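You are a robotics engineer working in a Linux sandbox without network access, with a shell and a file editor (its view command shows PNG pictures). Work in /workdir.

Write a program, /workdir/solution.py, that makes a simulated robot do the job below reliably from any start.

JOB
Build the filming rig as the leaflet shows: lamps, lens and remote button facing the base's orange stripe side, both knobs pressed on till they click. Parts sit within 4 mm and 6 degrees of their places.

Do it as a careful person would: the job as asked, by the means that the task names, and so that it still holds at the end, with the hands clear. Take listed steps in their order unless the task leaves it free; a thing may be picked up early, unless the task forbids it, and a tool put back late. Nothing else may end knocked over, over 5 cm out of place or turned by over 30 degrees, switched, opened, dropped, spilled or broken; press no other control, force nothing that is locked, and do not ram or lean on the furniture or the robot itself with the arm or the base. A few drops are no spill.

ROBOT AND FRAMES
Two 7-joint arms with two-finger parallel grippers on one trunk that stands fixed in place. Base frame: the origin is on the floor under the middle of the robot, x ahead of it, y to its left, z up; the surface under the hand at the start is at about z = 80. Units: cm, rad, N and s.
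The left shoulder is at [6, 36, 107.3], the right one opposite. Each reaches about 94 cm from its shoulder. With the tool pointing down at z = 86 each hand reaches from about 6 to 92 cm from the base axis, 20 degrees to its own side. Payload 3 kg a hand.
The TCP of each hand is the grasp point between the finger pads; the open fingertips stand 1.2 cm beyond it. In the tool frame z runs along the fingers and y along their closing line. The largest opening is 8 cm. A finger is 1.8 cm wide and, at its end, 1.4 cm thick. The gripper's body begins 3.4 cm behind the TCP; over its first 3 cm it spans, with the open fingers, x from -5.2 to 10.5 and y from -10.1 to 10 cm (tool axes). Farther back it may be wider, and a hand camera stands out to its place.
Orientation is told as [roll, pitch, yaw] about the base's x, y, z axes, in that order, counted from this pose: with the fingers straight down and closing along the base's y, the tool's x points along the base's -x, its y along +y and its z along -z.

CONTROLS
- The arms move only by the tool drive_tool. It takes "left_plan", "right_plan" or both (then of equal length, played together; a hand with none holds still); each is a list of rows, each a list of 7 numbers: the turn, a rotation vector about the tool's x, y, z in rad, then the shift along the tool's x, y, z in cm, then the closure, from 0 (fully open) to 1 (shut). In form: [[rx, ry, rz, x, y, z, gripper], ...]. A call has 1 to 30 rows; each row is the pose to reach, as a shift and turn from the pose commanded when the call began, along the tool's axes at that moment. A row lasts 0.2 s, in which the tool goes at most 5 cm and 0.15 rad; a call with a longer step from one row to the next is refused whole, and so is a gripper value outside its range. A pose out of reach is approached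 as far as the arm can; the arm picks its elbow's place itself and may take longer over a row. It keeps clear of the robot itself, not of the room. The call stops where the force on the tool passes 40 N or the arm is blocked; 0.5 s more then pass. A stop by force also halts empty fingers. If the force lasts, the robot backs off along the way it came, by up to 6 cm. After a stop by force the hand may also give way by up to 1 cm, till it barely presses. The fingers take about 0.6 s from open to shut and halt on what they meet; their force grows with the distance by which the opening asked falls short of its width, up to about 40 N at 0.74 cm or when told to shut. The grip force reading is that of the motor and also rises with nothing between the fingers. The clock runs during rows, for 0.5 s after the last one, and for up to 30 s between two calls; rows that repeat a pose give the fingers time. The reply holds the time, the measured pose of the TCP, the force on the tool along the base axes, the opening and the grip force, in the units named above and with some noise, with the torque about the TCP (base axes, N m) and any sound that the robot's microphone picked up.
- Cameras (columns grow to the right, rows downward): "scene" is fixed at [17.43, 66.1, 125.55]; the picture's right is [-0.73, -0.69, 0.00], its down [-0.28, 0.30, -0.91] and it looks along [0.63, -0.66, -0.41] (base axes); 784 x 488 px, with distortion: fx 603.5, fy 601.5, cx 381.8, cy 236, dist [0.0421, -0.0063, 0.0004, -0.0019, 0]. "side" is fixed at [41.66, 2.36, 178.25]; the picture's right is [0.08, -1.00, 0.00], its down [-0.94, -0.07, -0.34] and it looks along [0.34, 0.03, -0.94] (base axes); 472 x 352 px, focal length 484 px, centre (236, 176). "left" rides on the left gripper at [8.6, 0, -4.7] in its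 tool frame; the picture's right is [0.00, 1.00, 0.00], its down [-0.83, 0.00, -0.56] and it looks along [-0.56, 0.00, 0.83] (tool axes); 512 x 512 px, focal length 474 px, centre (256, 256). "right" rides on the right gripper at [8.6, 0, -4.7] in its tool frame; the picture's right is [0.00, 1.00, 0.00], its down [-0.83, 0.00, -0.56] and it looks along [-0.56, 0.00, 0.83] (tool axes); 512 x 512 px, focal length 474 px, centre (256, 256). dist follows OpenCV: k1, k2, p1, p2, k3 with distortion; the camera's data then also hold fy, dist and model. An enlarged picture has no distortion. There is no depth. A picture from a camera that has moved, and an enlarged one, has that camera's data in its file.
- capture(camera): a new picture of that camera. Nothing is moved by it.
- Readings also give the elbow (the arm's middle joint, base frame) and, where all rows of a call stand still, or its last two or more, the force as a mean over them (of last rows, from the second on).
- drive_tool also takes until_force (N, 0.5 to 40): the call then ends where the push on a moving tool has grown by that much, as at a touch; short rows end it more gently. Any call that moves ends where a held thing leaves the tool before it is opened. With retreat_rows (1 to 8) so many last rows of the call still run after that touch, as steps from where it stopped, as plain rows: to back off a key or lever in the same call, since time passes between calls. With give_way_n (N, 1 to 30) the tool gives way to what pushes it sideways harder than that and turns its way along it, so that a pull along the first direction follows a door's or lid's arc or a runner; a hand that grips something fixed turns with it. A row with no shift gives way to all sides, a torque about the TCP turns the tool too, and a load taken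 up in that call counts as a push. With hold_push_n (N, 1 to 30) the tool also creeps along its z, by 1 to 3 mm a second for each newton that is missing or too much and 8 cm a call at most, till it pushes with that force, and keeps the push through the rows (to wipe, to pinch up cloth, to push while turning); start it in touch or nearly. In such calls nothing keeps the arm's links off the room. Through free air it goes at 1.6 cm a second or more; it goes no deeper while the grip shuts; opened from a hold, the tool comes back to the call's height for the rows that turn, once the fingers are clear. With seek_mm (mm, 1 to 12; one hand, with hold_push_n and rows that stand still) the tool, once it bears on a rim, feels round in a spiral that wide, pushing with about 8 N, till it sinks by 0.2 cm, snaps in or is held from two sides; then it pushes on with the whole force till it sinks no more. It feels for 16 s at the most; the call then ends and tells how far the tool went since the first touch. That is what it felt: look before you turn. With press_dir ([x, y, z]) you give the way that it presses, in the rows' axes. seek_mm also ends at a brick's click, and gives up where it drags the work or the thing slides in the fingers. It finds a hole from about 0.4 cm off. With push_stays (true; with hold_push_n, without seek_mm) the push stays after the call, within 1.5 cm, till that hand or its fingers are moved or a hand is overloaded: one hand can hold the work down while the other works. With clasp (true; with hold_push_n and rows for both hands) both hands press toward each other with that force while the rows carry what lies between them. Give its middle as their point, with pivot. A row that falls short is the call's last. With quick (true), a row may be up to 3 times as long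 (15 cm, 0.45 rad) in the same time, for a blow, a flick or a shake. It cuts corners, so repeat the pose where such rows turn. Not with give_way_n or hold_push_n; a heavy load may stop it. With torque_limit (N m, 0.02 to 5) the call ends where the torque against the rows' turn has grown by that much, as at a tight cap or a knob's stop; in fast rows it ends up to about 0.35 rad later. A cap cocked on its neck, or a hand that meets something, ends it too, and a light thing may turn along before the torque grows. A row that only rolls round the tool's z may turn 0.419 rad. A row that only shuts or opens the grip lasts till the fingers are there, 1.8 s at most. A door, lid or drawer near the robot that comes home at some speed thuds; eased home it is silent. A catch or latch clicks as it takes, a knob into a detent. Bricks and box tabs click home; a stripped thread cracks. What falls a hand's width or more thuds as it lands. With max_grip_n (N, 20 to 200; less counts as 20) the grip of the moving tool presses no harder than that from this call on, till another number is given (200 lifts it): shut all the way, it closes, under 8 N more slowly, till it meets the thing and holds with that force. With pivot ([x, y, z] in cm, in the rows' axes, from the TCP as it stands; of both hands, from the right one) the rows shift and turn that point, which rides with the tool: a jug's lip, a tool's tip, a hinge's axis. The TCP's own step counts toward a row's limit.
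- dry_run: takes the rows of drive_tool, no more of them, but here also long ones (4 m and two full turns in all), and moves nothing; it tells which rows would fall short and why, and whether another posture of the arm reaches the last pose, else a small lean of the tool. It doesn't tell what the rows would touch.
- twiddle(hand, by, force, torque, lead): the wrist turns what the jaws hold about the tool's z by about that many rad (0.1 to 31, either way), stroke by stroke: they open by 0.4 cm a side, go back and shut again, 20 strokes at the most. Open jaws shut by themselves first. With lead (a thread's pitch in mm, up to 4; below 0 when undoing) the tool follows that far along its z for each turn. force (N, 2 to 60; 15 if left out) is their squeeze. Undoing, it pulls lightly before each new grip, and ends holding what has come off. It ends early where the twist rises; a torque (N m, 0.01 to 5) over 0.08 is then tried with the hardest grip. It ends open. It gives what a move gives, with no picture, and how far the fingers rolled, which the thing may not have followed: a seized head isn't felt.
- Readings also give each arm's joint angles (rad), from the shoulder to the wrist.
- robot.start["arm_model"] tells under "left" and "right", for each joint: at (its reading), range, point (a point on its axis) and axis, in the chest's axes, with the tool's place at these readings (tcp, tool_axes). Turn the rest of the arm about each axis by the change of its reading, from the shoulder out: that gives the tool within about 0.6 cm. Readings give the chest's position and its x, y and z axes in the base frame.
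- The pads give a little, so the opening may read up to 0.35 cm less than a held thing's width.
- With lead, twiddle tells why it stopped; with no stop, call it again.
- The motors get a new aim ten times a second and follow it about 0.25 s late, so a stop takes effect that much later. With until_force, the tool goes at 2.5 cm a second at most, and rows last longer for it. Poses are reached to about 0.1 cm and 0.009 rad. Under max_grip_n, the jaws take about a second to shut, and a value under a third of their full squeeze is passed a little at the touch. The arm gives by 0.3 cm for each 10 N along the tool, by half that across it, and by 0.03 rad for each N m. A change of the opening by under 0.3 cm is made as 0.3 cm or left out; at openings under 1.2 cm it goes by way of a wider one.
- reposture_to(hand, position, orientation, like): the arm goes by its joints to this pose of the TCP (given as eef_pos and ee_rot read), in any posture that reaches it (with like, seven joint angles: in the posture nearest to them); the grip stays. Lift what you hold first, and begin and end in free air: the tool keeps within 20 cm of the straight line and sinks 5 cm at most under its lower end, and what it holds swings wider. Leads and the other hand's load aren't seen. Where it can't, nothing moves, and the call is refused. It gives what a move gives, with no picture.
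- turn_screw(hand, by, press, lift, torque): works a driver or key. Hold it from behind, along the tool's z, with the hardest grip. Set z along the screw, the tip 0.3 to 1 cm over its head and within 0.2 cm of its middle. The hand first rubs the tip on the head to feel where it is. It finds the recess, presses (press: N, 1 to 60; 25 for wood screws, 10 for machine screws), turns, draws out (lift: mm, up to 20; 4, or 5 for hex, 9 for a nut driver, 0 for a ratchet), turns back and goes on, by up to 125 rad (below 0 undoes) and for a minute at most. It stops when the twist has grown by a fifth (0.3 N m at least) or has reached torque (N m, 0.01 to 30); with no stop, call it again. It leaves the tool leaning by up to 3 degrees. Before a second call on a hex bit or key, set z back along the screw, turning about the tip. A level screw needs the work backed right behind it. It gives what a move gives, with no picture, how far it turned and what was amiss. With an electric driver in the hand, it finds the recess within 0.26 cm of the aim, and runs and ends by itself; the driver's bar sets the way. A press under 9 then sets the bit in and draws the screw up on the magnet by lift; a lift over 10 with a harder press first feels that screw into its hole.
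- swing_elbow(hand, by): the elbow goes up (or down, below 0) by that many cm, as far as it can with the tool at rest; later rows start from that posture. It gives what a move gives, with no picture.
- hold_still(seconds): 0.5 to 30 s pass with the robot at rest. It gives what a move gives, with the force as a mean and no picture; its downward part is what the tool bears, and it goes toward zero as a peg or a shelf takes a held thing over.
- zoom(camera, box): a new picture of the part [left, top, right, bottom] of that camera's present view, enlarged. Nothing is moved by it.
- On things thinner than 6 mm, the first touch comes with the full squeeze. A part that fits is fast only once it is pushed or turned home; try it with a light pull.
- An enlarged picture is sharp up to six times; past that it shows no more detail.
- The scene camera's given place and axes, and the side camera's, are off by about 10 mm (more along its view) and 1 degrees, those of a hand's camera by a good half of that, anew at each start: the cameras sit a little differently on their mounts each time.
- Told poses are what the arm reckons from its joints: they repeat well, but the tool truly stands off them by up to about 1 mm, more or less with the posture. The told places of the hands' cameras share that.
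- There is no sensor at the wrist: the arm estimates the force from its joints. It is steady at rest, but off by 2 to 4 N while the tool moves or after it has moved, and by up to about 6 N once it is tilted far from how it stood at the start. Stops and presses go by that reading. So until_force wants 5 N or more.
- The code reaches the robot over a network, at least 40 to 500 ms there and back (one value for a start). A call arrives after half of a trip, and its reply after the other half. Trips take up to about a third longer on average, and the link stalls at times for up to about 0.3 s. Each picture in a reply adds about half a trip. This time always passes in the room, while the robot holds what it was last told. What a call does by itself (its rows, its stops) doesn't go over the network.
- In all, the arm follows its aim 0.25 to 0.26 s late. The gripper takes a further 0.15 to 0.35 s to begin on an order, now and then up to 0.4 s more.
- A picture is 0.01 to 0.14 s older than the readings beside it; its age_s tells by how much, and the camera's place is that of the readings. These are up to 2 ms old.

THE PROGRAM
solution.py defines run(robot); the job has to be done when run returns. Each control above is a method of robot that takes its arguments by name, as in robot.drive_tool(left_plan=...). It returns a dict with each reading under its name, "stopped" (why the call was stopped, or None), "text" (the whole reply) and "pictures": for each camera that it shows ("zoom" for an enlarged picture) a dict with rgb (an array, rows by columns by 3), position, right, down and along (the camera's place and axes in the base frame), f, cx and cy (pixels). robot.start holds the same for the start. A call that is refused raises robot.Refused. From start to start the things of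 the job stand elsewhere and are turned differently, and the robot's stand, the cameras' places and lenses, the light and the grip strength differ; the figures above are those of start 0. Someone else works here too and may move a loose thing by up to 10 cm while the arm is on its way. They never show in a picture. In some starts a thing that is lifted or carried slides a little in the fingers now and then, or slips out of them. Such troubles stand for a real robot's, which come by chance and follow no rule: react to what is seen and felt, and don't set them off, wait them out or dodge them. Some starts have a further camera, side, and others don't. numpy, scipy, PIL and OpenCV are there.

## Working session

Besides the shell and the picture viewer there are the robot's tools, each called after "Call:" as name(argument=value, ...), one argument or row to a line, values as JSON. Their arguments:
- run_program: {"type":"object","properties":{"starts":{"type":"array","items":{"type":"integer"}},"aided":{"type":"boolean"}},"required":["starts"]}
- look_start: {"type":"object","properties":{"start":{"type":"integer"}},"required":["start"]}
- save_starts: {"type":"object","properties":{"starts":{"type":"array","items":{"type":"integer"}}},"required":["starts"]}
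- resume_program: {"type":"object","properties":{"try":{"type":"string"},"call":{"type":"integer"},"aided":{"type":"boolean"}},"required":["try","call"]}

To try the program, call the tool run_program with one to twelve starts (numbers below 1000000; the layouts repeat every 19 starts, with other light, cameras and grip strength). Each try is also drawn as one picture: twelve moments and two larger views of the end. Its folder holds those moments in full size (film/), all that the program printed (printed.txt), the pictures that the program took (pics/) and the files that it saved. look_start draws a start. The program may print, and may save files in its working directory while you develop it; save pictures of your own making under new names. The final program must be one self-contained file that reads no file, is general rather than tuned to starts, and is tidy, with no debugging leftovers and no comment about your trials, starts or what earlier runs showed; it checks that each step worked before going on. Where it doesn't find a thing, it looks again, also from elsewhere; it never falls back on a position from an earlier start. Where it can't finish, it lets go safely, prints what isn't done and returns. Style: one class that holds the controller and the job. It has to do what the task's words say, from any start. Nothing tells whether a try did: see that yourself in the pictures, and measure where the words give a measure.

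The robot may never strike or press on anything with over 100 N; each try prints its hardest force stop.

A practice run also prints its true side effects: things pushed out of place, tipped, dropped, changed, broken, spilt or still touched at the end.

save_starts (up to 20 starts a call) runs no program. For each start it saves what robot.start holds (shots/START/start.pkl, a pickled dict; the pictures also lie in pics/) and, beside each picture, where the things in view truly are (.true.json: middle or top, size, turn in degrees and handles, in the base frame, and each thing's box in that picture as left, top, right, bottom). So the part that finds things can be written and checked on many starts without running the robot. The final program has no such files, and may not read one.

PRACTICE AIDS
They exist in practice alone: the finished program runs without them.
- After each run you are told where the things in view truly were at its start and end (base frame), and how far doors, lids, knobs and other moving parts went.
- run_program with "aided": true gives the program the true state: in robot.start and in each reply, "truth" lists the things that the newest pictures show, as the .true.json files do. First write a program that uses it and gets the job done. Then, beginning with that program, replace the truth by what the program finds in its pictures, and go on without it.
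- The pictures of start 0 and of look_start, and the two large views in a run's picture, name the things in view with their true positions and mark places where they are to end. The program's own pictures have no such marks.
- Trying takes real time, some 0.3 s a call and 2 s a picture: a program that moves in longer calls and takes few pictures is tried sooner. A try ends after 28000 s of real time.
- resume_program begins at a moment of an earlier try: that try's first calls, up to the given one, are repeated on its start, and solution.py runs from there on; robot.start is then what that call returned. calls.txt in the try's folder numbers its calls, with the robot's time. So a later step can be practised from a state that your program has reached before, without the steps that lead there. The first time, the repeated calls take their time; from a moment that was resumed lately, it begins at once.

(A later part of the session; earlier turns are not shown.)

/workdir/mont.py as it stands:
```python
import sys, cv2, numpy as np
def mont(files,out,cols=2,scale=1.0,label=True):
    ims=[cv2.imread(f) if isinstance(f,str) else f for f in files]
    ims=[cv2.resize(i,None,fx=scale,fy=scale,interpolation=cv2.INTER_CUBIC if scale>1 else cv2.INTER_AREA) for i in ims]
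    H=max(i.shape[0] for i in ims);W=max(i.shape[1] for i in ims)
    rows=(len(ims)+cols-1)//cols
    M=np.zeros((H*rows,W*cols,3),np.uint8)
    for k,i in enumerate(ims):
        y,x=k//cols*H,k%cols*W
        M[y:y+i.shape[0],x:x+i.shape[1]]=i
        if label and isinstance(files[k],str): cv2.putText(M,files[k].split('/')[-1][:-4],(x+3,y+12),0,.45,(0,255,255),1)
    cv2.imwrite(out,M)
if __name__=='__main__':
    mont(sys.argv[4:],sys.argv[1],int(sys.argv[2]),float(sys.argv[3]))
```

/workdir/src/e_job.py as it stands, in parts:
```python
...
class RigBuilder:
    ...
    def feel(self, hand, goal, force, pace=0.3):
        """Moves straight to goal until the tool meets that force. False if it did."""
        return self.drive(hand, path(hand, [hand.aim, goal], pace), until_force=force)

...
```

```bash
cd /workdir; awk '/PLAN windshield/{f=1} /PLAN right post/{f=0} /PLAN cradle/{f=1} f' runs/009_start3/trace.txt | cut -c1-170 | sed 's/stopped in row \([0-9]*\).*/STOP\1/; s/until_force/uf/' | grep -v picture | head -250
```

```text
[ 146.2 c61] PLAN windshield right cost 0.6 w3.4  [0.  0.  2.3] [-0. -0.] 51 12.2 -> [-0.  0.] 90 5.6 cpu 0.5
[ 146.2 c62] drive r 12  [73.97, -28.07, 89.61] F [-1.5, -1.4, -1.0] w 5.05 
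[ 151.8 c63]   obs windshield q0.99 s1.00 d[-0.05 -0.07 -0.01] [-0.2  0.2 -0. ] sd[0.04 0.04 0.08]
[ 151.8 c64] drive r 2  [73.88, -28.13, 85.25] F [-0.7, -1.0, -0.3] w 5.05 
[ 154.1 c65] drive r 6 {'uf': 10} [73.88, -28.08, 82.76] F [-1.2, -1.1, 0.6] w 5.05 
[ 156.2 c66] drive r 1  [73.88, -28.1, 82.76] F [-1.4, -1.4, 0.4] w 3.05 
[ 157.7 c67] drive r 2  [73.87, -28.11, 85.24] F [-1.8, -0.5, -0.8] w 3.16 
[ 159.0 c67] < take True
[ 159.0 c68] drive r 15  [64.64, 10.63, 96.71] F [-2.2, -1.1, 0.1] w 3.16 
[ 163.0 c69]   obs windshield q0.89 s0.36 d[0.   0.06 0.02] [ 0.3 -0.1 -0. ] sd[0.02 0.09 0.08]
[ 163.0 c69]   obs microphone q0.87 s0.70 d[ 0.07 -0.09 -0.05] [ 0.3  0.1 -0. ] sd[0.03 0.06 0.08]
[ 163.0 c70] drive r 5  [64.78, 10.49, 92.65] F [-0.6, -0.5, -0.8] w 3.16 
[ 166.0 c71]   obs windshield q0.88 s0.36 d[-0.    0.02 -0.01] [ 0.2 -0.1 -0. ] sd[0.02 0.09 0.07]
[ 166.0 c71]   obs microphone q0.84 s0.40 d[ 0.01 -0.    0.01] [0. 0. 0.] sd[0.02 0.06 0.07]
[ 166.0 c72] drive r 18 {'uf': 8} [64.68, 10.54, 88.82] F [-1.5, -0.4, 0.5] w 3.21 STOP18
[ 171.7 c73] drive r 9 {'uf': 10} [64.74, 10.63, 88.84] F [-2.3, -1.2, -0.5] w 3.21 STOP5
[ 173.8 c73] < insert 
[ 173.8 c74] drive r 1  [64.85, 10.44, 88.83] F [0.9, 0.2, -1.3] w 4.59 
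[ 175.2 c75] drive r 6  [64.79, 10.53, 95.78] F [-0.3, -0.8, -1.2] w 4.62 
[ 177.3 c76]   obs microphone None
[ 177.3 c76]   obs windshield q0.02 s1.00 d[ 0.05  0.   -0.07] [-0.1  0.7  0. ] sd[0.04 0.08 0.12]
[ 177.3 c76] DONE windshield [-0.08  0.26  0.17] [ 0.2 -0.1 -0. ] abs [64.73 10.69 88.64] [ 0.3  0.1 -0. ]
[ 177.3 c77] drive r 14  [40.1, -44.91, 114.12] F [-0.9, -1.6, 0.1] w 4.62 
[ 269.9 c126] PLAN cradle left cost 0.9 w6.2  [0.  0.  3.4] [0. 7.] 0 7.3 -> [1. 7.] -1 7.8 cpu 0.4
[ 269.9 c127] drive l 10  [77.55, 35.99, 90.83] F [0.1, 0.6, 0.5] w 7.75 
[ 275.3 c128]   obs cradle q0.91 s1.00 d[0.01 0.02 0.04] [-0.1  0.1 -0.1] sd[0.03 0.03 0.06]
[ 275.3 c129] drive l 2  [77.11, 35.99, 86.35] F [0.4, 0.1, 0.6] w 7.75 
[ 277.7 c130] drive l 6 {'uf': 10} [76.76, 35.98, 83.92] F [0.3, -0.1, 2.2] w 7.75 
[ 280.0 c131] drive l 1  [76.74, 35.99, 83.89] F [0.3, 0.0, 2.1] w 6.13 
[ 282.2 c132] drive l 2  [76.75, 35.97, 86.39] F [-0.3, 0.3, 0.5] w 6.13 
[ 283.5 c132] < take True
[ 283.5 c133] drive l 13  [69.12, 4.84, 97.51] F [1.2, -0.5, 0.4] w 6.13 
[ 287.1 c134]   obs cradle q0.88 s0.42 d[0.09 0.   0.02] [ 0.1 -0.2 -0.1] sd[0.04 0.02 0.04]
[ 287.1 c134]   obs short post q0.77 s0.69 d[-0.01  0.06 -0.03] [ 0.2 -0.  -0. ] sd[0.06 0.05 0.09]
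[ 287.1 c135] drive l 5  [68.99, 4.91, 93.57] F [-0.1, 0.5, 1.0] w 6.13 
[ 290.0 c136]   obs cradle q0.89 s0.42 d[-0.01  0.   -0.01] [ 0.   0.4 -0. ] sd[0.04 0.02 0.04]
[ 290.0 c136]   obs short post q0.85 s0.50 d[-0.   -0.01 -0.02] [0. 0. 0.] sd[0.07 0.04 0.08]
[ 290.0 c137] drive l 14 {'uf': 8} [69.06, 4.9, 90.69] F [-0.1, 0.4, 1.2] w 6.13 STOP14
[ 295.1 c138] drive l 8 {'uf': 10} [69.08, 4.91, 90.68] F [-0.4, 0.3, 1.0] w 6.13 STOP5
[ 296.9 c138] < insert 
[ 296.9 c139] drive l 1  [69.08, 4.91, 90.67] F [-0.1, 0.2, -0.1] w 7.45 
[ 298.3 c140] drive l 6  [69.9, 4.82, 97.58] F [0.6, 0.3, 0.4] w 7.45 
[ 300.4 c141]   obs short post q0.38 s0.15 d[-0.    0.02  0.  ] [ 0.  0. -0.] sd[0.09 0.04 0.1 ]
[ 300.4 c141]   obs cradle q0.84 s1.00 d[0.01 0.02 0.03] [-0.5 -0.2 -0.2] sd[0.04 0.02 0.07]
[ 300.4 c141] DONE cradle [ 0.09 -0.03  0.08] [-0.6  0.2 -0.1] abs [69.16  4.96 89.06] [ 0.1  0.2 -1.4]
[ 300.4 c142] drive l 12  [39.76, 44.91, 114.02] F [-0.1, 0.4, 1.1] w 7.45 
[ 305.0 c143] PLAN camera right cost 1.0 w5.38  [0.  0.  3.4] [-0. -0.] 0 20.7 -> [0. 0.] -1 5.1 cpu 0.2
[ 305.0 c144] drive r 11  [65.37, -28.06, 90.89] F [-0.8, -2.0, -0.6] w 7.02 
[ 308.4 c145]   obs camera q0.86 s1.00 d[-0.03 -0.02 -0.07] [-0.8  0.2 -0.2] sd[0.05 0.03 0.07]
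[ 308.4 c146] drive r 2  [65.34, -28.06, 86.38] F [-0.8, -1.1, -0.1] w 7.02 
[ 310.8 c147] drive r 6 {'uf': 10} [65.41, -28.08, 83.91] F [-1.2, -1.2, -1.3] w 7.02 
[ 312.9 c148] drive r 1  [65.35, -28.12, 83.91] F [-0.5, -1.4, -1.1] w 5.37 
[ 314.9 c149] drive r 2  [65.38, -28.07, 86.34] F [0.0, -0.8, -2.2] w 5.37 
[ 316.1 c149] < take True
[ 316.1 c150] drive r 14  [69.12, 4.94, 99.1] F [-1.8, -0.2, -2.1] w 5.37 
[ 319.9 c151]   obs camera q0.85 s0.67 d[-0.04 -0.   -0.03] [ 0.1 -0.  -0.2] sd[0.04 0.02 0.04]
[ 319.9 c151]   obs cradle q0.73 s1.00 d[-0.   -0.04 -0.02] [-0.1  0.2  0. ] sd[0.04 0.02 0.06]
[ 319.9 c152] drive r 4  [69.24, 4.91, 95.16] F [-1.0, -1.1, -1.1] w 5.37 
[ 322.7 c153]   obs camera q0.86 s0.68 d[-0.    0.01 -0.01] [0.2 0.2 0. ] sd[0.04 0.02 0.04]
[ 322.7 c153]   obs cradle q0.76 s0.56 d[ 0.   -0.02 -0.02] [-0.  -0.1 -0. ] sd[0.04 0.02 0.05]
[ 322.7 c154] drive r 11 {'uf': 8} [69.32, 4.96, 92.99] F [-1.3, -0.9, 0.9] w 5.37 STOP11
[ 327.2 c155] drive r 8 {'uf': 10} [69.24, 4.89, 92.99] F [-0.5, -0.7, 1.6] w 5.37 STOP5
[ 329.2 c155] < insert 
[ 329.2 c156] drive r 1  [69.24, 4.89, 92.89] F [-0.5, -0.5, 0.4] w 6.56 
[ 330.5 c157] drive r 6  [69.24, 4.94, 99.88] F [-1.2, -0.7, -0.6] w 6.56 
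[ 332.5 c158]   obs cradle q0.91 s0.46 d[-0.    0.01 -0.01] [-0.1 -0.1 -0. ] sd[0.03 0.02 0.06]
[ 332.5 c158]   obs camera q0.79 s0.88 d[-0.03  0.01 -0.05] [-0.  -0.2 -0.1] sd[0.05 0.03 0.07]
[ 332.5 c158] DONE camera [-0.02 -0.01  0.05] [ 0.   0.2 -0. ] abs [68.76  4.91 91.84] [-0.   0.4 -1.4]
[ 332.5 c159] drive r 13  [40.13, -45.09, 113.92] F [-0.7, -0.6, -0.7] w 6.56 
[ 337.5 c160] PLAN right lamp left cost 0.3 w5.6  [0. 0. 5.] [-0.  0.] 0 19.3 -> [ 0. -1.] -1 4.4 cpu 0.3
[ 337.5 c161] drive l 10  [67.27, 34.01, 92.56] F [0.4, -0.4, 0.1] w 7.13 
[ 340.7 c162]   obs lamp q0.67 s1.00 d[0.15 0.05 0.08] [ 0.1 -1.5  0. ] sd[0.03 0.02 0.05]
[ 340.7 c163] drive l 2  [67.32, 34.03, 88.01] F [1.0, 0.9, 1.2] w 7.13 
[ 342.9 c164] drive l 6 {'uf': 10} [67.36, 33.96, 85.53] F [0.9, 0.6, 1.2] w 7.13 
[ 345.0 c165] drive l 1  [67.35, 33.98, 85.53] F [0.6, 0.8, 1.4] w 5.59 
[ 347.0 c166] drive l 2  [67.31, 34.03, 88.05] F [0.4, 0.3, -0.6] w 5.59 
[ 348.3 c166] < take True
[ 348.3 c167] drive l 16  [68.9, -6.07, 103.35] F [-0.4, -0.6, 0.3] w 5.59 
[ 352.5 c168]   obs lamp q0.70 s0.61 d[-0.09 -0.    0.3 ] [-0.1  0.7 -0.1] sd[0.04 0.01 0.04]
[ 352.5 c168]   obs long post q0.76 s0.79 d[ 0.01  0.01 -0.04] [0.  0.1 0. ] sd[0.09 0.04 0.1 ]
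[ 352.5 c169] drive l 5  [69.08, -6.08, 99.02] F [1.3, -0.3, 0.3] w 5.59 
[ 355.5 c170]   obs lamp q0.68 s0.61 d[-0.02  0.    0.05] [ 0.   0.2 -0.1] sd[0.05 0.02 0.04]
[ 355.5 c170]   obs long post q0.80 s0.54 d[ 0.02 -0.01 -0.02] [-0.  0. -0.] sd[0.09 0.03 0.1 ]
[ 355.5 c171] drive l 14 {'uf': 8} [69.16, -6.11, 95.9] F [0.6, 1.0, 2.0] w 5.59 STOP14
[ 360.6 c172] drive l 8 {'uf': 10} [69.18, -6.1, 95.9] F [0.2, 0.4, 2.5] w 5.59 STOP5
[ 362.5 c172] < insert 
[ 362.5 c173] drive l 1  [69.11, -6.01, 95.91] F [0.0, -0.1, 1.9] w 6.78 
[ 364.0 c174] drive l 6  [68.96, -6.1, 102.86] F [1.1, -0.7, 0.7] w 6.78 
[ 366.0 c175]   obs long post q0.53 s0.24 d[-0.03  0.04  0.  ] [-0.1  0.  -0. ] sd[0.11 0.04 0.12]
[ 366.0 c175]   obs lamp q0.70 s1.00 d[ 0.02  0.01 -0.28] [-0.1  0.3 -0. ] sd[0.03 0.01 0.05]
[ 366.0 c175] DONE right lamp [ 0.12 -0.09 -0.31] [-0.1  0.6 -0.1] abs [69.83 -6.09 94.46] [-0.   0.3 -0.7]
[ 366.0 c176] PLAN left lamp left cost 0.2 w5.6  [0. 0. 5.] [0. 0.] 0 29.3 -> [-0. -0.] 0 13.9 cpu 0.1
[ 366.0 c177] drive l 12  [57.15, 33.97, 92.46] F [1.2, -1.2, 0.0] w 7.18 
[ 371.0 c178]   obs lamp q0.71 s1.00 d[0.05 0.03 0.06] [-0.3 -0.1 -0.4] sd[0.03 0.01 0.05]
[ 371.0 c179] drive l 2  [57.28, 34.0, 87.97] F [0.7, -0.9, -0.6] w 7.18 
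[ 373.4 c180] drive l 6 {'uf': 10} [57.28, 33.95, 85.44] F [1.2, 0.4, 1.1] w 7.18 
[ 375.5 c181] drive l 1  [57.29, 33.97, 85.46] F [1.3, 0.4, 0.9] w 5.59 
[ 377.6 c182] drive l 2  [57.28, 33.98, 87.99] F [-0.2, 0.0, -1.2] w 5.59 
[ 378.8 c182] < take True
[ 378.8 c183] drive l 12  [68.96, 16.05, 103.24] F [-0.4, -0.3, -0.9] w 5.59 
[ 382.1 c184]   obs lamp q0.65 s0.63 d[-0.    0.01  0.12] [ 0.   0.1 -0. ] sd[0.04 0.01 0.04]
[ 382.1 c184]   obs long post q0.71 s0.79 d[-0.   -0.   -0.05] [ 0.1  0.  -0.1] sd[0.09 0.04 0.11]
[ 382.1 c185] drive l 5  [69.01, 15.96, 99.06] F [0.3, 0.4, -0.1] w 5.59 
[ 385.2 c186]   obs lamp q0.68 s0.63 d[-0.01  0.   -0.02] [ 0.   0.1 -0. ] sd[0.04 0.01 0.04]
[ 385.2 c186]   obs long post q0.78 s0.51 d[ 0.    0.02 -0.  ] [-0.  0. -0.] sd[0.09 0.03 0.11]
[ 385.2 c187] drive l 14 {'uf': 8} [69.05, 15.93, 95.84] F [-0.7, 1.5, 4.3] w 5.59 
[ 390.0 c188] drive l 7 {'uf': 10} [69.12, 15.9, 95.86] F [-0.5, 1.1, 1.3] w 5.59 STOP5
[ 391.9 c188] < insert 
[ 391.9 c189] drive l 1  [69.03, 16.0, 95.82] F [-0.8, 0.8, 0.4] w 6.78 
[ 393.4 c190] drive l 6  [68.95, 15.98, 102.81] F [0.5, 0.6, 1.0] w 6.78 
[ 395.5 c191]   obs long post q0.59 s0.22 d[-0.03  0.06  0.  ] [-0.1  0.  -0. ] sd[0.1  0.04 0.12]
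[ 395.5 c191]   obs lamp q0.72 s1.00 d[-0.04  0.06 -0.03] [-0.1  0.9 -0.1] sd[0.03 0.01 0.05]
[ 395.5 c191] DONE left lamp [ 0.08 -0.11 -0.27] [ 0.1  0.7 -0. ] abs [69.8  15.97 94.44] [-0.1  0.3 -0.4]
[ 395.5 c192] PLAN left battery left cost 3.7 w1.6 STATION [0.  0.  4.2] [-7.  0.] -90 3.0 -> [-5. -5.] -45 15.8 cpu 19.5
[ 395.5 c193] drive l 19  [56.86, -24.21, 91.64] F [0.2, -0.6, -0.6] w 3.19 
[ 421.6 c194]   obs battery q0.91 s1.00 d[-0.04 -0.14 -0.06] [0.7 0.2 0.1] sd[0.03 0.06 0.08]
[ 421.6 c195] drive l 2  [56.83, -24.89, 87.16] F [1.6, -1.3, 0.1] w 3.19 
[ 423.9 c196] drive l 6 {'uf': 10} [56.83, -25.13, 84.65] F [0.5, -1.0, 2.5] w 3.19 
[ 426.0 c197] drive l 1  [56.82, -25.13, 84.66] F [0.2, -1.2, 2.6] w 1.57 
[ 427.5 c198] drive l 2  [56.87, -25.11, 87.18] F [-1.2, 0.7, 0.4] w 1.57 
[ 428.8 c198] < take True
[ 428.8 c199] drive l 15  [57.69, -6.93, 88.73] F [0.3, -0.7, 0.1] w 1.57 
[ 433.0 c200]   obs battery q0.93 s0.43 d[-0.06 -0.01  0.01] [0.1 1.  0.1] sd[0.04 0.05 0.07]
[ 433.0 c201] drive l 2  [57.74, -6.97, 85.61] F [0.6, -0.4, 1.0] w 1.57 
[ 435.2 c202] drive l 6 {'uf': 5} [57.74, -6.98, 84.68] F [0.4, -1.2, 2.0] w 1.57 STOP6
[ 437.5 c203] drive l 1  [57.74, -6.98, 84.68] F [0.4, -1.3, 1.8] w 2.75 
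[ 439.0 c204] drive l 6  [56.94, -6.32, 91.57] F [0.0, -0.7, 1.1] w 2.75 
[ 441.1 c205]   obs battery q0.91 s1.00 d[-0.02 -0.03 -0.01] [-0.2  0.4  0.2] sd[0.05 0.05 0.08]
[ 441.1 c205] < stand 
[ 441.1 c206] PLAN left battery left cost 1.2 w3.8  [-0.7  0.   4.3] [-0.  0.] -135 13.3 -> [-0.  0.] 0 10.9 cpu 6.1
[ 441.1 c207] drive l 19  [57.21, -7.46, 91.8] F [-0.6, 0.5, 1.2] w 5.37 
[ 453.2 c208]   obs battery q0.97 s1.00 d[-0.07 -0.08 -0.  ] [ 0.4 -0.2 -0.1] sd[0.03 0.03 0.07]
[ 453.2 c209] drive l 2  [57.22, -7.5, 87.29] F [0.5, -1.5, 1.9] w 5.37 
[ 455.4 c210] drive l 6 {'uf': 10} [57.26, -7.49, 84.77] F [-0.8, -1.1, 1.1] w 5.37 
[ 457.5 c211] drive l 1  [57.25, -7.51, 84.78] F [-1.0, -1.2, 1.2] w 3.75 
[ 459.4 c212] drive l 2  [57.21, -7.56, 87.3] F [1.0, 0.4, -1.4] w 3.75 
[ 460.7 c212] < take True
[ 460.7 c213] drive l 21  [70.49, 13.62, 105.05] F [-0.1, 0.2, -0.2] w 3.75 
[ 465.9 c214] drive l 5  [72.07, 16.05, 103.08] F [-0.4, 0.4, 0.2] w 3.75 
[ 467.8 c215]   obs battery q0.90 s0.57 d[ 0.01 -0.    0.02] [-0.1  0.4  0.1] sd[0.05 0.02 0.04]
[ 467.8 c215]   obs lamp q0.73 s1.00 d[-0.01  0.02  0.02] [ 0.  -0.   0.1] sd[0.02 0.01 0.05]
[ 467.8 c216] drive l 5  [72.0, 16.04, 98.99] F [0.7, -0.2, -0.3] w 3.75 
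[ 470.7 c217]   obs battery q0.78 s0.26 d[ 0. -0.  0.] [-0. -0.  0.] sd[0.12 0.04 0.06]
[ 470.7 c217]   obs lamp q0.75 s1.00 d[ 0.02  0.   -0.  ] [-0. -0.  0.] sd[0.02 0.01 0.03]
[ 470.7 c218] drive l 16 {'uf': 8} [72.03, 16.03, 95.61] F [1.3, -0.2, 2.2] w 3.75 STOP16
[ 475.8 c219] drive l 8 {'uf': 10} [72.08, 15.98, 95.59] F [1.4, -0.4, 2.6] w 3.75 STOP6
[ 477.8 c219] < insert 
[ 477.8 c220] drive l 1  [71.95, 15.97, 95.45] F [1.1, -1.1, 1.7] w 4.97 
[ 479.2 c221] drive l 6  [71.95, 15.99, 102.54] F [0.4, -0.2, 1.4] w 4.97 
[ 481.3 c222]   obs lamp q0.75 s1.00 d[ 0.04 -0.01  0.03] [0.  2.4 0.3] sd[0.02 0.01 0.04]
[ 481.3 c222]   obs battery q0.76 s0.22 d[0.01 0.02 0.17] [-0.5  0.5 -0.1] sd[0.08 0.07 0.16]
[ 481.3 c222] DONE left battery [0.01 0.02 0.2 ] [-0.6 -1.5 -0.2] abs [71.43 16.02 94.08] [-0.6  1.1 -0.3]
[ 481.3 c223] drive l 10  [39.86, 44.97, 113.73] F [0.7, -0.5, 0.9] w 4.97 
[ 485.7 c224] PLAN right battery right cost 0.9 w3.8  [-0.7  0.   4.3] [0. 0.] 0 28.9 -> [-0.  0.] -1 7.5 cpu 0.5
[ 485.7 c225] drive r 9  [57.47, -31.08, 91.55] F [-1.4, -1.3, -1.2] w 5.37 
[ 488.8 c226]   obs battery q0.94 s1.00 d[-0.03 -0.01 -0.01] [-0.3  0.2 -0.2] sd[0.05 0.02 0.08]
[ 488.8 c227] drive r 2  [57.5, -31.06, 87.17] F [-1.9, -0.3, -0.7] w 5.37 
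[ 490.8 c228] drive r 6 {'uf': 10} [57.51, -31.04, 84.7] F [-0.8, -0.2, -1.4] w 5.37 
[ 492.9 c229] drive r 1  [57.51, -31.05, 84.71] F [-0.7, -0.5, -1.5] w 3.75 
[ 494.9 c230] drive r 2  [57.5, -31.04, 87.12] F [-0.2, -1.1, -1.7] w 3.75 
[ 496.1 c230] < take True
[ 496.1 c231] drive r 14  [72.07, -6.13, 102.94] F [-2.0, -0.4, -1.9] w 3.75 
[ 499.9 c232]   obs battery q0.90 s0.74 d[ 0.02 -0.03  0.09] [-0.2  0.   0.1] sd[0.05 0.02 0.05]
[ 499.9 c232]   obs lamp q0.71 s1.00 d[ 0.   -0.05 -0.05] [-0.  -0.1  0. ] sd[0.02 0.01 0.05]
[ 499.9 c233] drive r 5  [72.0, -6.17, 98.91] F [-0.6, -1.0, -2.0] w 3.75 
[ 502.9 c234]   obs battery q0.84 s0.43 d[-0.   -0.01  0.01] [-0.1 -0.1  0.1] sd[0.1  0.03 0.05]
[ 502.9 c234]   obs lamp q0.75 s1.00 d[-0.01  0.02 -0.02] [-0. -0.  0.] sd[0.02 0.01 0.03]
[ 502.9 c235] drive r 16 {'uf': 8} [72.08, -6.08, 95.45] F [-1.1, -1.1, -1.0] w 3.75 STOP16
[ 508.4 c236] drive r 8 {'uf': 10} [72.09, -6.07, 95.44] F [-1.1, -0.8, -1.1] w 3.75 STOP5
[ 510.3 c236] < insert 
[ 510.3 c237] drive r 1  [72.0, -6.13, 95.36] F [-0.6, 0.1, -2.3] w 4.97 
[ 511.8 c238] drive r 6  [72.08, -6.13, 102.37] F [-0.4, -0.7, -1.2] w 4.97 
[ 513.8 c239]   obs lamp q0.73 s1.00 d[ 0.05 -0.    0.03] [0.  1.7 0.1] sd[0.02 0.01 0.04]
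[ 513.8 c239]   obs battery q0.92 s0.22 d[0.03 0.   0.12] [ 0.1  1.1 -0.1] sd[0.07 0.07 0.13]
[ 513.8 c239] DONE right battery [0.04 0.05 0.11] [ 0.  -0.7 -0.2] abs [71.48 -6.09 93.96] [ 0.   1.2 -0.7]
[ 513.8 c240] PLAN blue filter right cost 1.3 w0.3  [0.  0.  7.9] [-0.  4.] 90 16.4 -> [-0.  2.] 90 9.9 cpu 0.8
[ 513.8 c241] drive r 18  [66.27, -16.53, 95.73] F [-1.0, -1.0, -0.7] w 1.86 
[ 521.0 c242]   obs blue filter q0.94 s0.73 d[-0.01 -0.06 -0.04] [ 0.7 -0.  -0.4] sd[0.02 0.19 0.12]
[ 521.0 c243] drive r 2  [65.97, -16.66, 91.22] F [-1.4, -1.2, -0.4] w 1.86 
[ 523.3 c244] drive r 6 {'uf': 10} [65.83, -16.66, 88.76] F [-1.8, -0.7, -1.6] w 1.86 
[ 525.4 c245] drive r 1  [65.82, -16.66, 88.76] F [-2.4, -0.8, -1.5] w 0.22 
[ 526.9 c246] drive r 2  [65.86, -16.68, 91.28] F [0.1, -0.6, -1.7] w 0.22 
[ 528.1 c246] < take True
[ 528.1 c247] drive r 11  [68.3, -6.09, 109.63] F [-1.0, -1.0, -1.3] w 0.22 
[ 531.3 c248]   obs blue filter q0.81 s0.74 d[-0.01  0.04  0.05] [0.1 0.1 0.1] sd[0.03 0.07 0.07]
[ 531.3 c248]   obs lamp q0.77 s0.81 d[ 0.03 -0.16 -0.01] [-0.1  0.3  0.2] sd[0.01 0.03 0.06]
[ 531.3 c249] drive r 5  [68.21, -6.16, 105.61] F [-1.8, -0.3, -1.6] w 0.22 
[ 534.4 c250]   obs blue filter q0.86 s0.74 d[ 0.01  0.01 -0.01] [-0.1 -0.1  0.1] sd[0.03 0.07 0.07]
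[ 534.4 c250]   obs lamp q0.87 s0.69 d[-0.   -0.01  0.01] [ 0.  -0.1 -0. ] sd[0.01 0.03 0.05]
[ 534.4 c251] drive r 28 {'uf': 8} [67.94, -6.14, 99.18] F [-0.8, -0.3, 0.2] w 0.22 STOP28
[ 542.1 c252] drive r 7 {'uf': 10} [67.94, -6.11, 99.18] F [-1.1, -0.5, 1.0] w 0.22 STOP4
[ 543.9 c252] < insert 
[ 543.9 c253] drive r 1  [68.0, -6.16, 99.19] F [-1.0, 0.5, 1.4] w 1.51 
[ 545.2 c254] drive r 6  [68.18, -6.2, 106.11] F [-1.4, -1.0, -1.5] w 1.51 
[ 547.3 c255]   obs lamp q0.74 s0.80 d[ 0.06 -0.    0.05] [0.1 1.1 0.5] sd[0.01 0.03 0.05]
[ 547.3 c255]   obs blue filter q0.76 s0.41 d[ 0.07 -0.01 -0.11] [0.3 2.3 0.2] sd[0.04 0.08 0.21]
[ 547.3 c255] DONE blue filter [-0.02  0.22 -0.3 ] [0.3 0.8 0.1] abs [68.04 -6.09 95.11] [0.3 4.  0.3]
[ 547.3 c256] PLAN orange filter right cost 2.8 w0.3  [ 0.  -0.8  7.9] [23.  0.] 91 13.6 -> [24.  2.] 89 3.8 cpu 0.7
[ 547.3 c257] drive r 6  [72.11, -19.86, 95.26] F [-0.9, -0.4, -1.3] w 1.92 
[ 551.5 c258]   obs orange filter q0.89 s0.73 d[-0.29 -0.   -0.04] [ 0.2  4.  -0.6] sd[0.02 0.21 0.09]
[ 551.5 c259] drive r 2  [72.52, -18.22, 91.0] F [-1.1, -0.4, -2.4] w 1.92 
[ 553.7 c260] drive r 6 {'uf': 10} [72.35, -17.25, 88.73] F [0.0, -0.4, -1.4] w 1.92 
[ 555.7 c261] drive r 1  [72.34, -17.27, 88.71] F [-0.3, -0.6, -1.3] w 0.22 
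[ 557.2 c262] drive r 2  [72.3, -17.28, 91.2] F [0.2, -0.6, -1.6] w 0.22 
[ 558.4 c262] < take True
[ 558.4 c263] drive r 16  [68.5, 15.27, 109.69] F [-0.3, -0.6, -2.1] w 0.22 
[ 562.6 c264]   obs orange filter q0.96 s0.71 d[ 0.03  0.15 -0.09] [ 0.7 -0.2 -0.1] sd[0.03 0.11 0.06]
[ 562.6 c264]   obs lamp q0.76 s0.54 d[ 0.19 -0.13 -0.1 ] [0.4 1.  0.1] sd[0.01 0.05 0.05]
[ 562.6 c265] drive r 4  [68.83, 14.99, 105.84] F [-0.2, -1.2, -1.8] w 0.22 
[ 565.2 c266]   obs orange filter q0.94 s0.71 d[ 0.    0.02 -0.04] [ 0.  -0.1  0. ] sd[0.03 0.11 0.05]
[ 565.2 c266]   obs lamp q0.84 s0.69 d[ 0.02 -0.04  0.02] [-0.2 -0.2 -0. ] sd[0.01 0.04 0.04]
[ 565.2 c267] drive r 28 {'uf': 8} [68.63, 14.89, 104.47] F [-1.4, -0.1, -0.5] w 0.22 STOP9
[ 568.8 c268] drive r 2 {'hold_push_n': 10, 'seek_mm': 3, 'press_dir': [0.3995355609343249, -0.006025601155293403, 0.9166978933538558]} [68.31, 14.81, 99.15] F [0.0, -1.3
[ 577.1 c269] drive r 7 {'uf': 10} [68.33, 14.85, 99.15] F [-0.4, -0.4, 0.3] w 0.22 STOP6
[ 579.1 c269] < insert 
[ 579.1 c270] drive r 1  [68.31, 14.87, 99.04] F [0.1, 0.1, -2.1] w 1.51 
[ 580.4 c271] drive r 6  [68.74, 11.84, 105.35] F [-0.4, -0.5, -1.5] w 1.51 
[ 582.5 c272]   obs lamp q0.87 s0.82 d[-0.   -0.01  0.  ] [-0.1 -0.3  0.1] sd[0.01 0.04 0.04]
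[ 582.5 c272]   obs orange filter q0.92 s0.52 d[0.   0.   0.19] [-0.1  0.5  0.1] sd[0.06 0.08 0.11]
[ 582.5 c272] DONE orange filter [ 0.02  0.25 -0.09] [2.3 0.3 0.5] abs [68.15 15.9  95.25] [2.3 3.4 0.4]
[ 582.5 c273] drive r 15  [39.99, -44.94, 113.96] F [1.0, -0.2, -1.2] w 1.51 
[ 590.8 c274] PLAN right knob left cost 1.2 w1.8  [0.  0.  1.7] [-0. -7.] -2 25.3 -> [ 0. -4.] 0 4.2 cpu 3.6
[ 590.8 c275] drive l 10  [62.32, 40.87, 88.91] F [0.8, 0.3, 0.8] w 3.35 
[ 594.1 c276]   obs knob q0.88 s1.00 d[0.09 0.07 0.04] [-0.1 -0.3 -0. ] sd[0.09 0.02 0.1 ]
[ 594.1 c277] drive l 2  [63.0, 40.99, 84.52] F [0.7, -0.1, 1.7] w 3.35 
[ 596.2 c278] drive l 6 {'uf': 10} [63.38, 40.94, 82.03] F [0.5, 1.1, 1.6] w 3.35 
[ 598.3 c279] drive l 1  [63.39, 40.94, 82.03] F [0.7, 1.0, 1.4] w 1.73 
[ 599.8 c280] drive l 2  [63.4, 40.96, 84.57] F [0.3, 1.5, 0.0] w 1.73 
[ 601.1 c280] < take True
[ 601.1 c281] drive l 19  [70.17, -6.36, 104.62] F [1.0, -0.9, -0.2] w 1.73 
[ 605.9 c282]   obs knob q0.54 s0.42 d[ 0.04 -0.    0.19] [-0.   0.9  0. ] sd[0.1  0.02 0.07]
[ 605.9 c282]   obs lamp q0.64 s0.92 d[ 0.01  0.22 -0.  ] [-0.1  0.4 -0.2] sd[0.03 0.01 0.05]
[ 605.9 c283] drive l 5  [69.9, -6.11, 100.43] F [1.0, -0.2, 1.7] w 1.73 
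[ 608.8 c284]   obs knob q0.53 s0.42 d[-0.02  0.    0.01] [-0.   0.2  0. ] sd[0.1  0.02 0.07]
[ 608.8 c284]   obs lamp q0.67 s0.82 d[0.01 0.02 0.01] [ 0. -0. -0.] sd[0.03 0.01 0.03]
[ 608.8 c285] drive l 9 {'uf': 8} [69.86, -6.04, 98.74] F [0.7, 1.0, 4.1] w 1.73 STOP9
[ 612.8 c286] drive l 8 {'uf': 25} [69.8, -6.16, 98.56] F [0.6, 0.6, 22.3] w 1.73  heard: snap
[ 615.3 c286] < insert 
[ 615.3 c287] drive l 1  [69.79, -6.12, 98.61] F [0.2, 0.1, 2.3] w 3.02 
[ 617.4 c288] drive l 6  [69.22, -6.04, 104.08] F [1.0, 0.3, 0.9] w 3.02 
[ 619.5 c289]   obs lamp q0.54 s0.81 d[-0.01  0.05 -0.01] [-0. -0. -0.] sd[0.03 0.01 0.04]
[ 619.5 c289]   obs knob q0.29 s0.74 d[0.   0.13 0.16] [-0.9 -0.1  0. ] sd[0.07 0.03 0.08]
[ 619.5 c289] DONE right knob [-0.01 -0.18 -0.1 ] [-0.7 -0.5  0. ] abs [69.8  -6.17 97.8 ] [-0.7  3.1 -0. ]
[ 619.5 c290] PLAN left knob left cost 1.0 w1.8  [0.  0.  1.7] [ 0. -0.] -4 29.0 -> [-0.  3.] 0 11.3 cpu 1.9
[ 619.5 c291] drive l 18  [57.07, 40.97, 89.2] F [0.6, 0.7, 1.3] w 3.43 
[ 627.2 c292]   obs knob q0.94 s1.00 d[0.08 0.05 0.05] [-0.2 -0.3  0. ] sd[0.07 0.02 0.11]
[ 627.2 c293] drive l 2  [57.26, 40.94, 84.73] F [-0.3, 0.2, 1.4] w 3.43 
[ 629.3 c294] drive l 6 {'uf': 10} [57.29, 40.93, 82.16] F [-0.4, 0.6, 1.0] w 3.43 
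[ 631.4 c295] drive l 1  [57.27, 40.93, 82.16] F [-0.4, 0.6, 0.9] w 1.7 
[ 633.1 c296] drive l 2  [57.33, 40.96, 84.68] F [0.3, -0.5, -0.3] w 1.7 
```

```bash
cd /workdir; f() { cut -c1-170 | sed 's/stopped in row \([0-9]*\).*/STOP\1/; s/until_force/uf/'; }; for s in 14 13; do grep -B9 -A1 -m1 EXC runs/009_start$s/trace.txt | cut -c1-260; done; grep -E "c(69|71|76|168|170|175|282|284|289|29[89]|30.)\] picture" runs/009_start3/trace.txt; tail -32 runs/009_start3/trace.txt | head -9 | f
OMP_NUM_THREADS=1 python3 dev/off.py 009_start3 "21 22 23 44 45 47" v/a.png 1 3
```

```text
[ 271.4 c144] drive r 11  [70.33, -32.99, 90.78] F [0.4, -0.3, 0.0] w 6.96 
[ 274.6 c145] picture 40
[ 274.6 c145]   obs camera q0.89 s1.00 d[ 0.08 -0.11 -0.05] [-0.8 -0.1 -0.7] sd[0.04 0.03 0.07]
[ 274.6 c146] drive r 2  [70.34, -32.98, 86.44] F [-0.1, -0.1, 0.3] w 6.96 
[ 276.4 c147] drive r 6 {'until_force': 10} [70.32, -32.98, 83.9] F [1.2, -0.6, 1.0] w 6.96 
[ 278.3 c148] drive r 1  [70.34, -33.05, 83.89] F [0.7, -0.1, 1.0] w 5.37 
[ 280.1 c149] drive r 2  [70.37, -33.04, 86.43] F [1.5, 1.0, -0.9] w 4.51 
[ 281.2 c149] < take True
[ 281.2 c150] drive r 14  [70.37, -33.02, 86.76] F [1.8, 1.3, -0.9] w 0.0 stopped in row 1 (right hand): the held thing left the tool; the comma
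[ 281.9 c150] EXC in insert RuntimeError('the camera slipped out of the fingers')
[ 281.9 c150] EXC in assemble RuntimeError('the camera slipped out of the fingers')
[ 314.6 c177] drive l 10  [64.54, 34.1, 91.97] F [-0.9, 0.4, -0.2] w 7.16 
[ 319.3 c178] picture 47
[ 319.3 c178]   obs lamp q0.53 s1.00 d[ 0.01 -0.05  0.02] [-0.  -0.1 -0.4] sd[0.05 0.02 0.03]
[ 319.3 c179] drive l 2  [66.34, 33.99, 87.86] F [-0.1, -1.2, 1.0] w 7.16 
[ 320.9 c180] drive l 6 {'until_force': 10} [67.43, 34.06, 85.55] F [-0.8, 1.1, -0.7] w 7.16 
[ 322.6 c181] drive l 1  [67.42, 34.02, 85.55] F [0.8, 0.5, -1.0] w 5.58 
[ 324.3 c182] drive l 2  [67.4, 34.08, 87.97] F [-0.2, 1.5, -2.3] w 5.58 
[ 325.3 c182] < take True
[ 325.3 c183] drive l 17  [67.3, 33.97, 100.73] F [0.7, -1.0, -0.2] w 0.0 stopped in row 4 (left hand): the held thing left the tool; the comman
[ 326.8 c183] EXC in insert RuntimeError('the lamp slipped out of the fingers')
[ 326.8 c183] EXC in assemble RuntimeError('the lamp slipped out of the fingers')
[ 163.0 c69] picture 21
[ 166.0 c71] picture 22
[ 177.3 c76] picture 23
[ 352.5 c168] picture 45
[ 355.5 c170] picture 46
[ 366.0 c175] picture 47
[ 605.9 c282] picture 72
[ 608.8 c284] picture 73
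[ 619.5 c289] picture 74
[ 638.4 c298] picture 76
[ 634.5 c297] drive l 15  [70.19, 15.77, 104.55] F [0.3, -0.2, 1.1] w 1.7 
[ 638.4 c298] picture 76
[ 638.4 c298]   obs knob q0.43 s0.36 d[ 0.1  -0.    0.16] [ 0.1  0.3 -0. ] sd[0.09 0.02 0.08]
[ 638.4 c298]   obs knob q0.41 s0.39 d[ 0.09 -0.    0.17] [ 0.1  0.2 -0. ] sd[0.31 0.03 0.35]
[ 638.4 c298] EXC in insert RuntimeError('the knob is not to be seen in the fingers')
[ 638.4 c298] EXC in assemble RuntimeError('the knob is not to be seen in the fingers')
[ 638.4 c298] Traceback (most recent call last):
  File "solution.py", line 1257, in run
    try: b.build()
```

```bash
cd /workdir; OMP_NUM_THREADS=1 python3 dev/off.py 009_start3 "22 23 45 47 72 74" v/a.png 1 3
```

```text
(no output)
```

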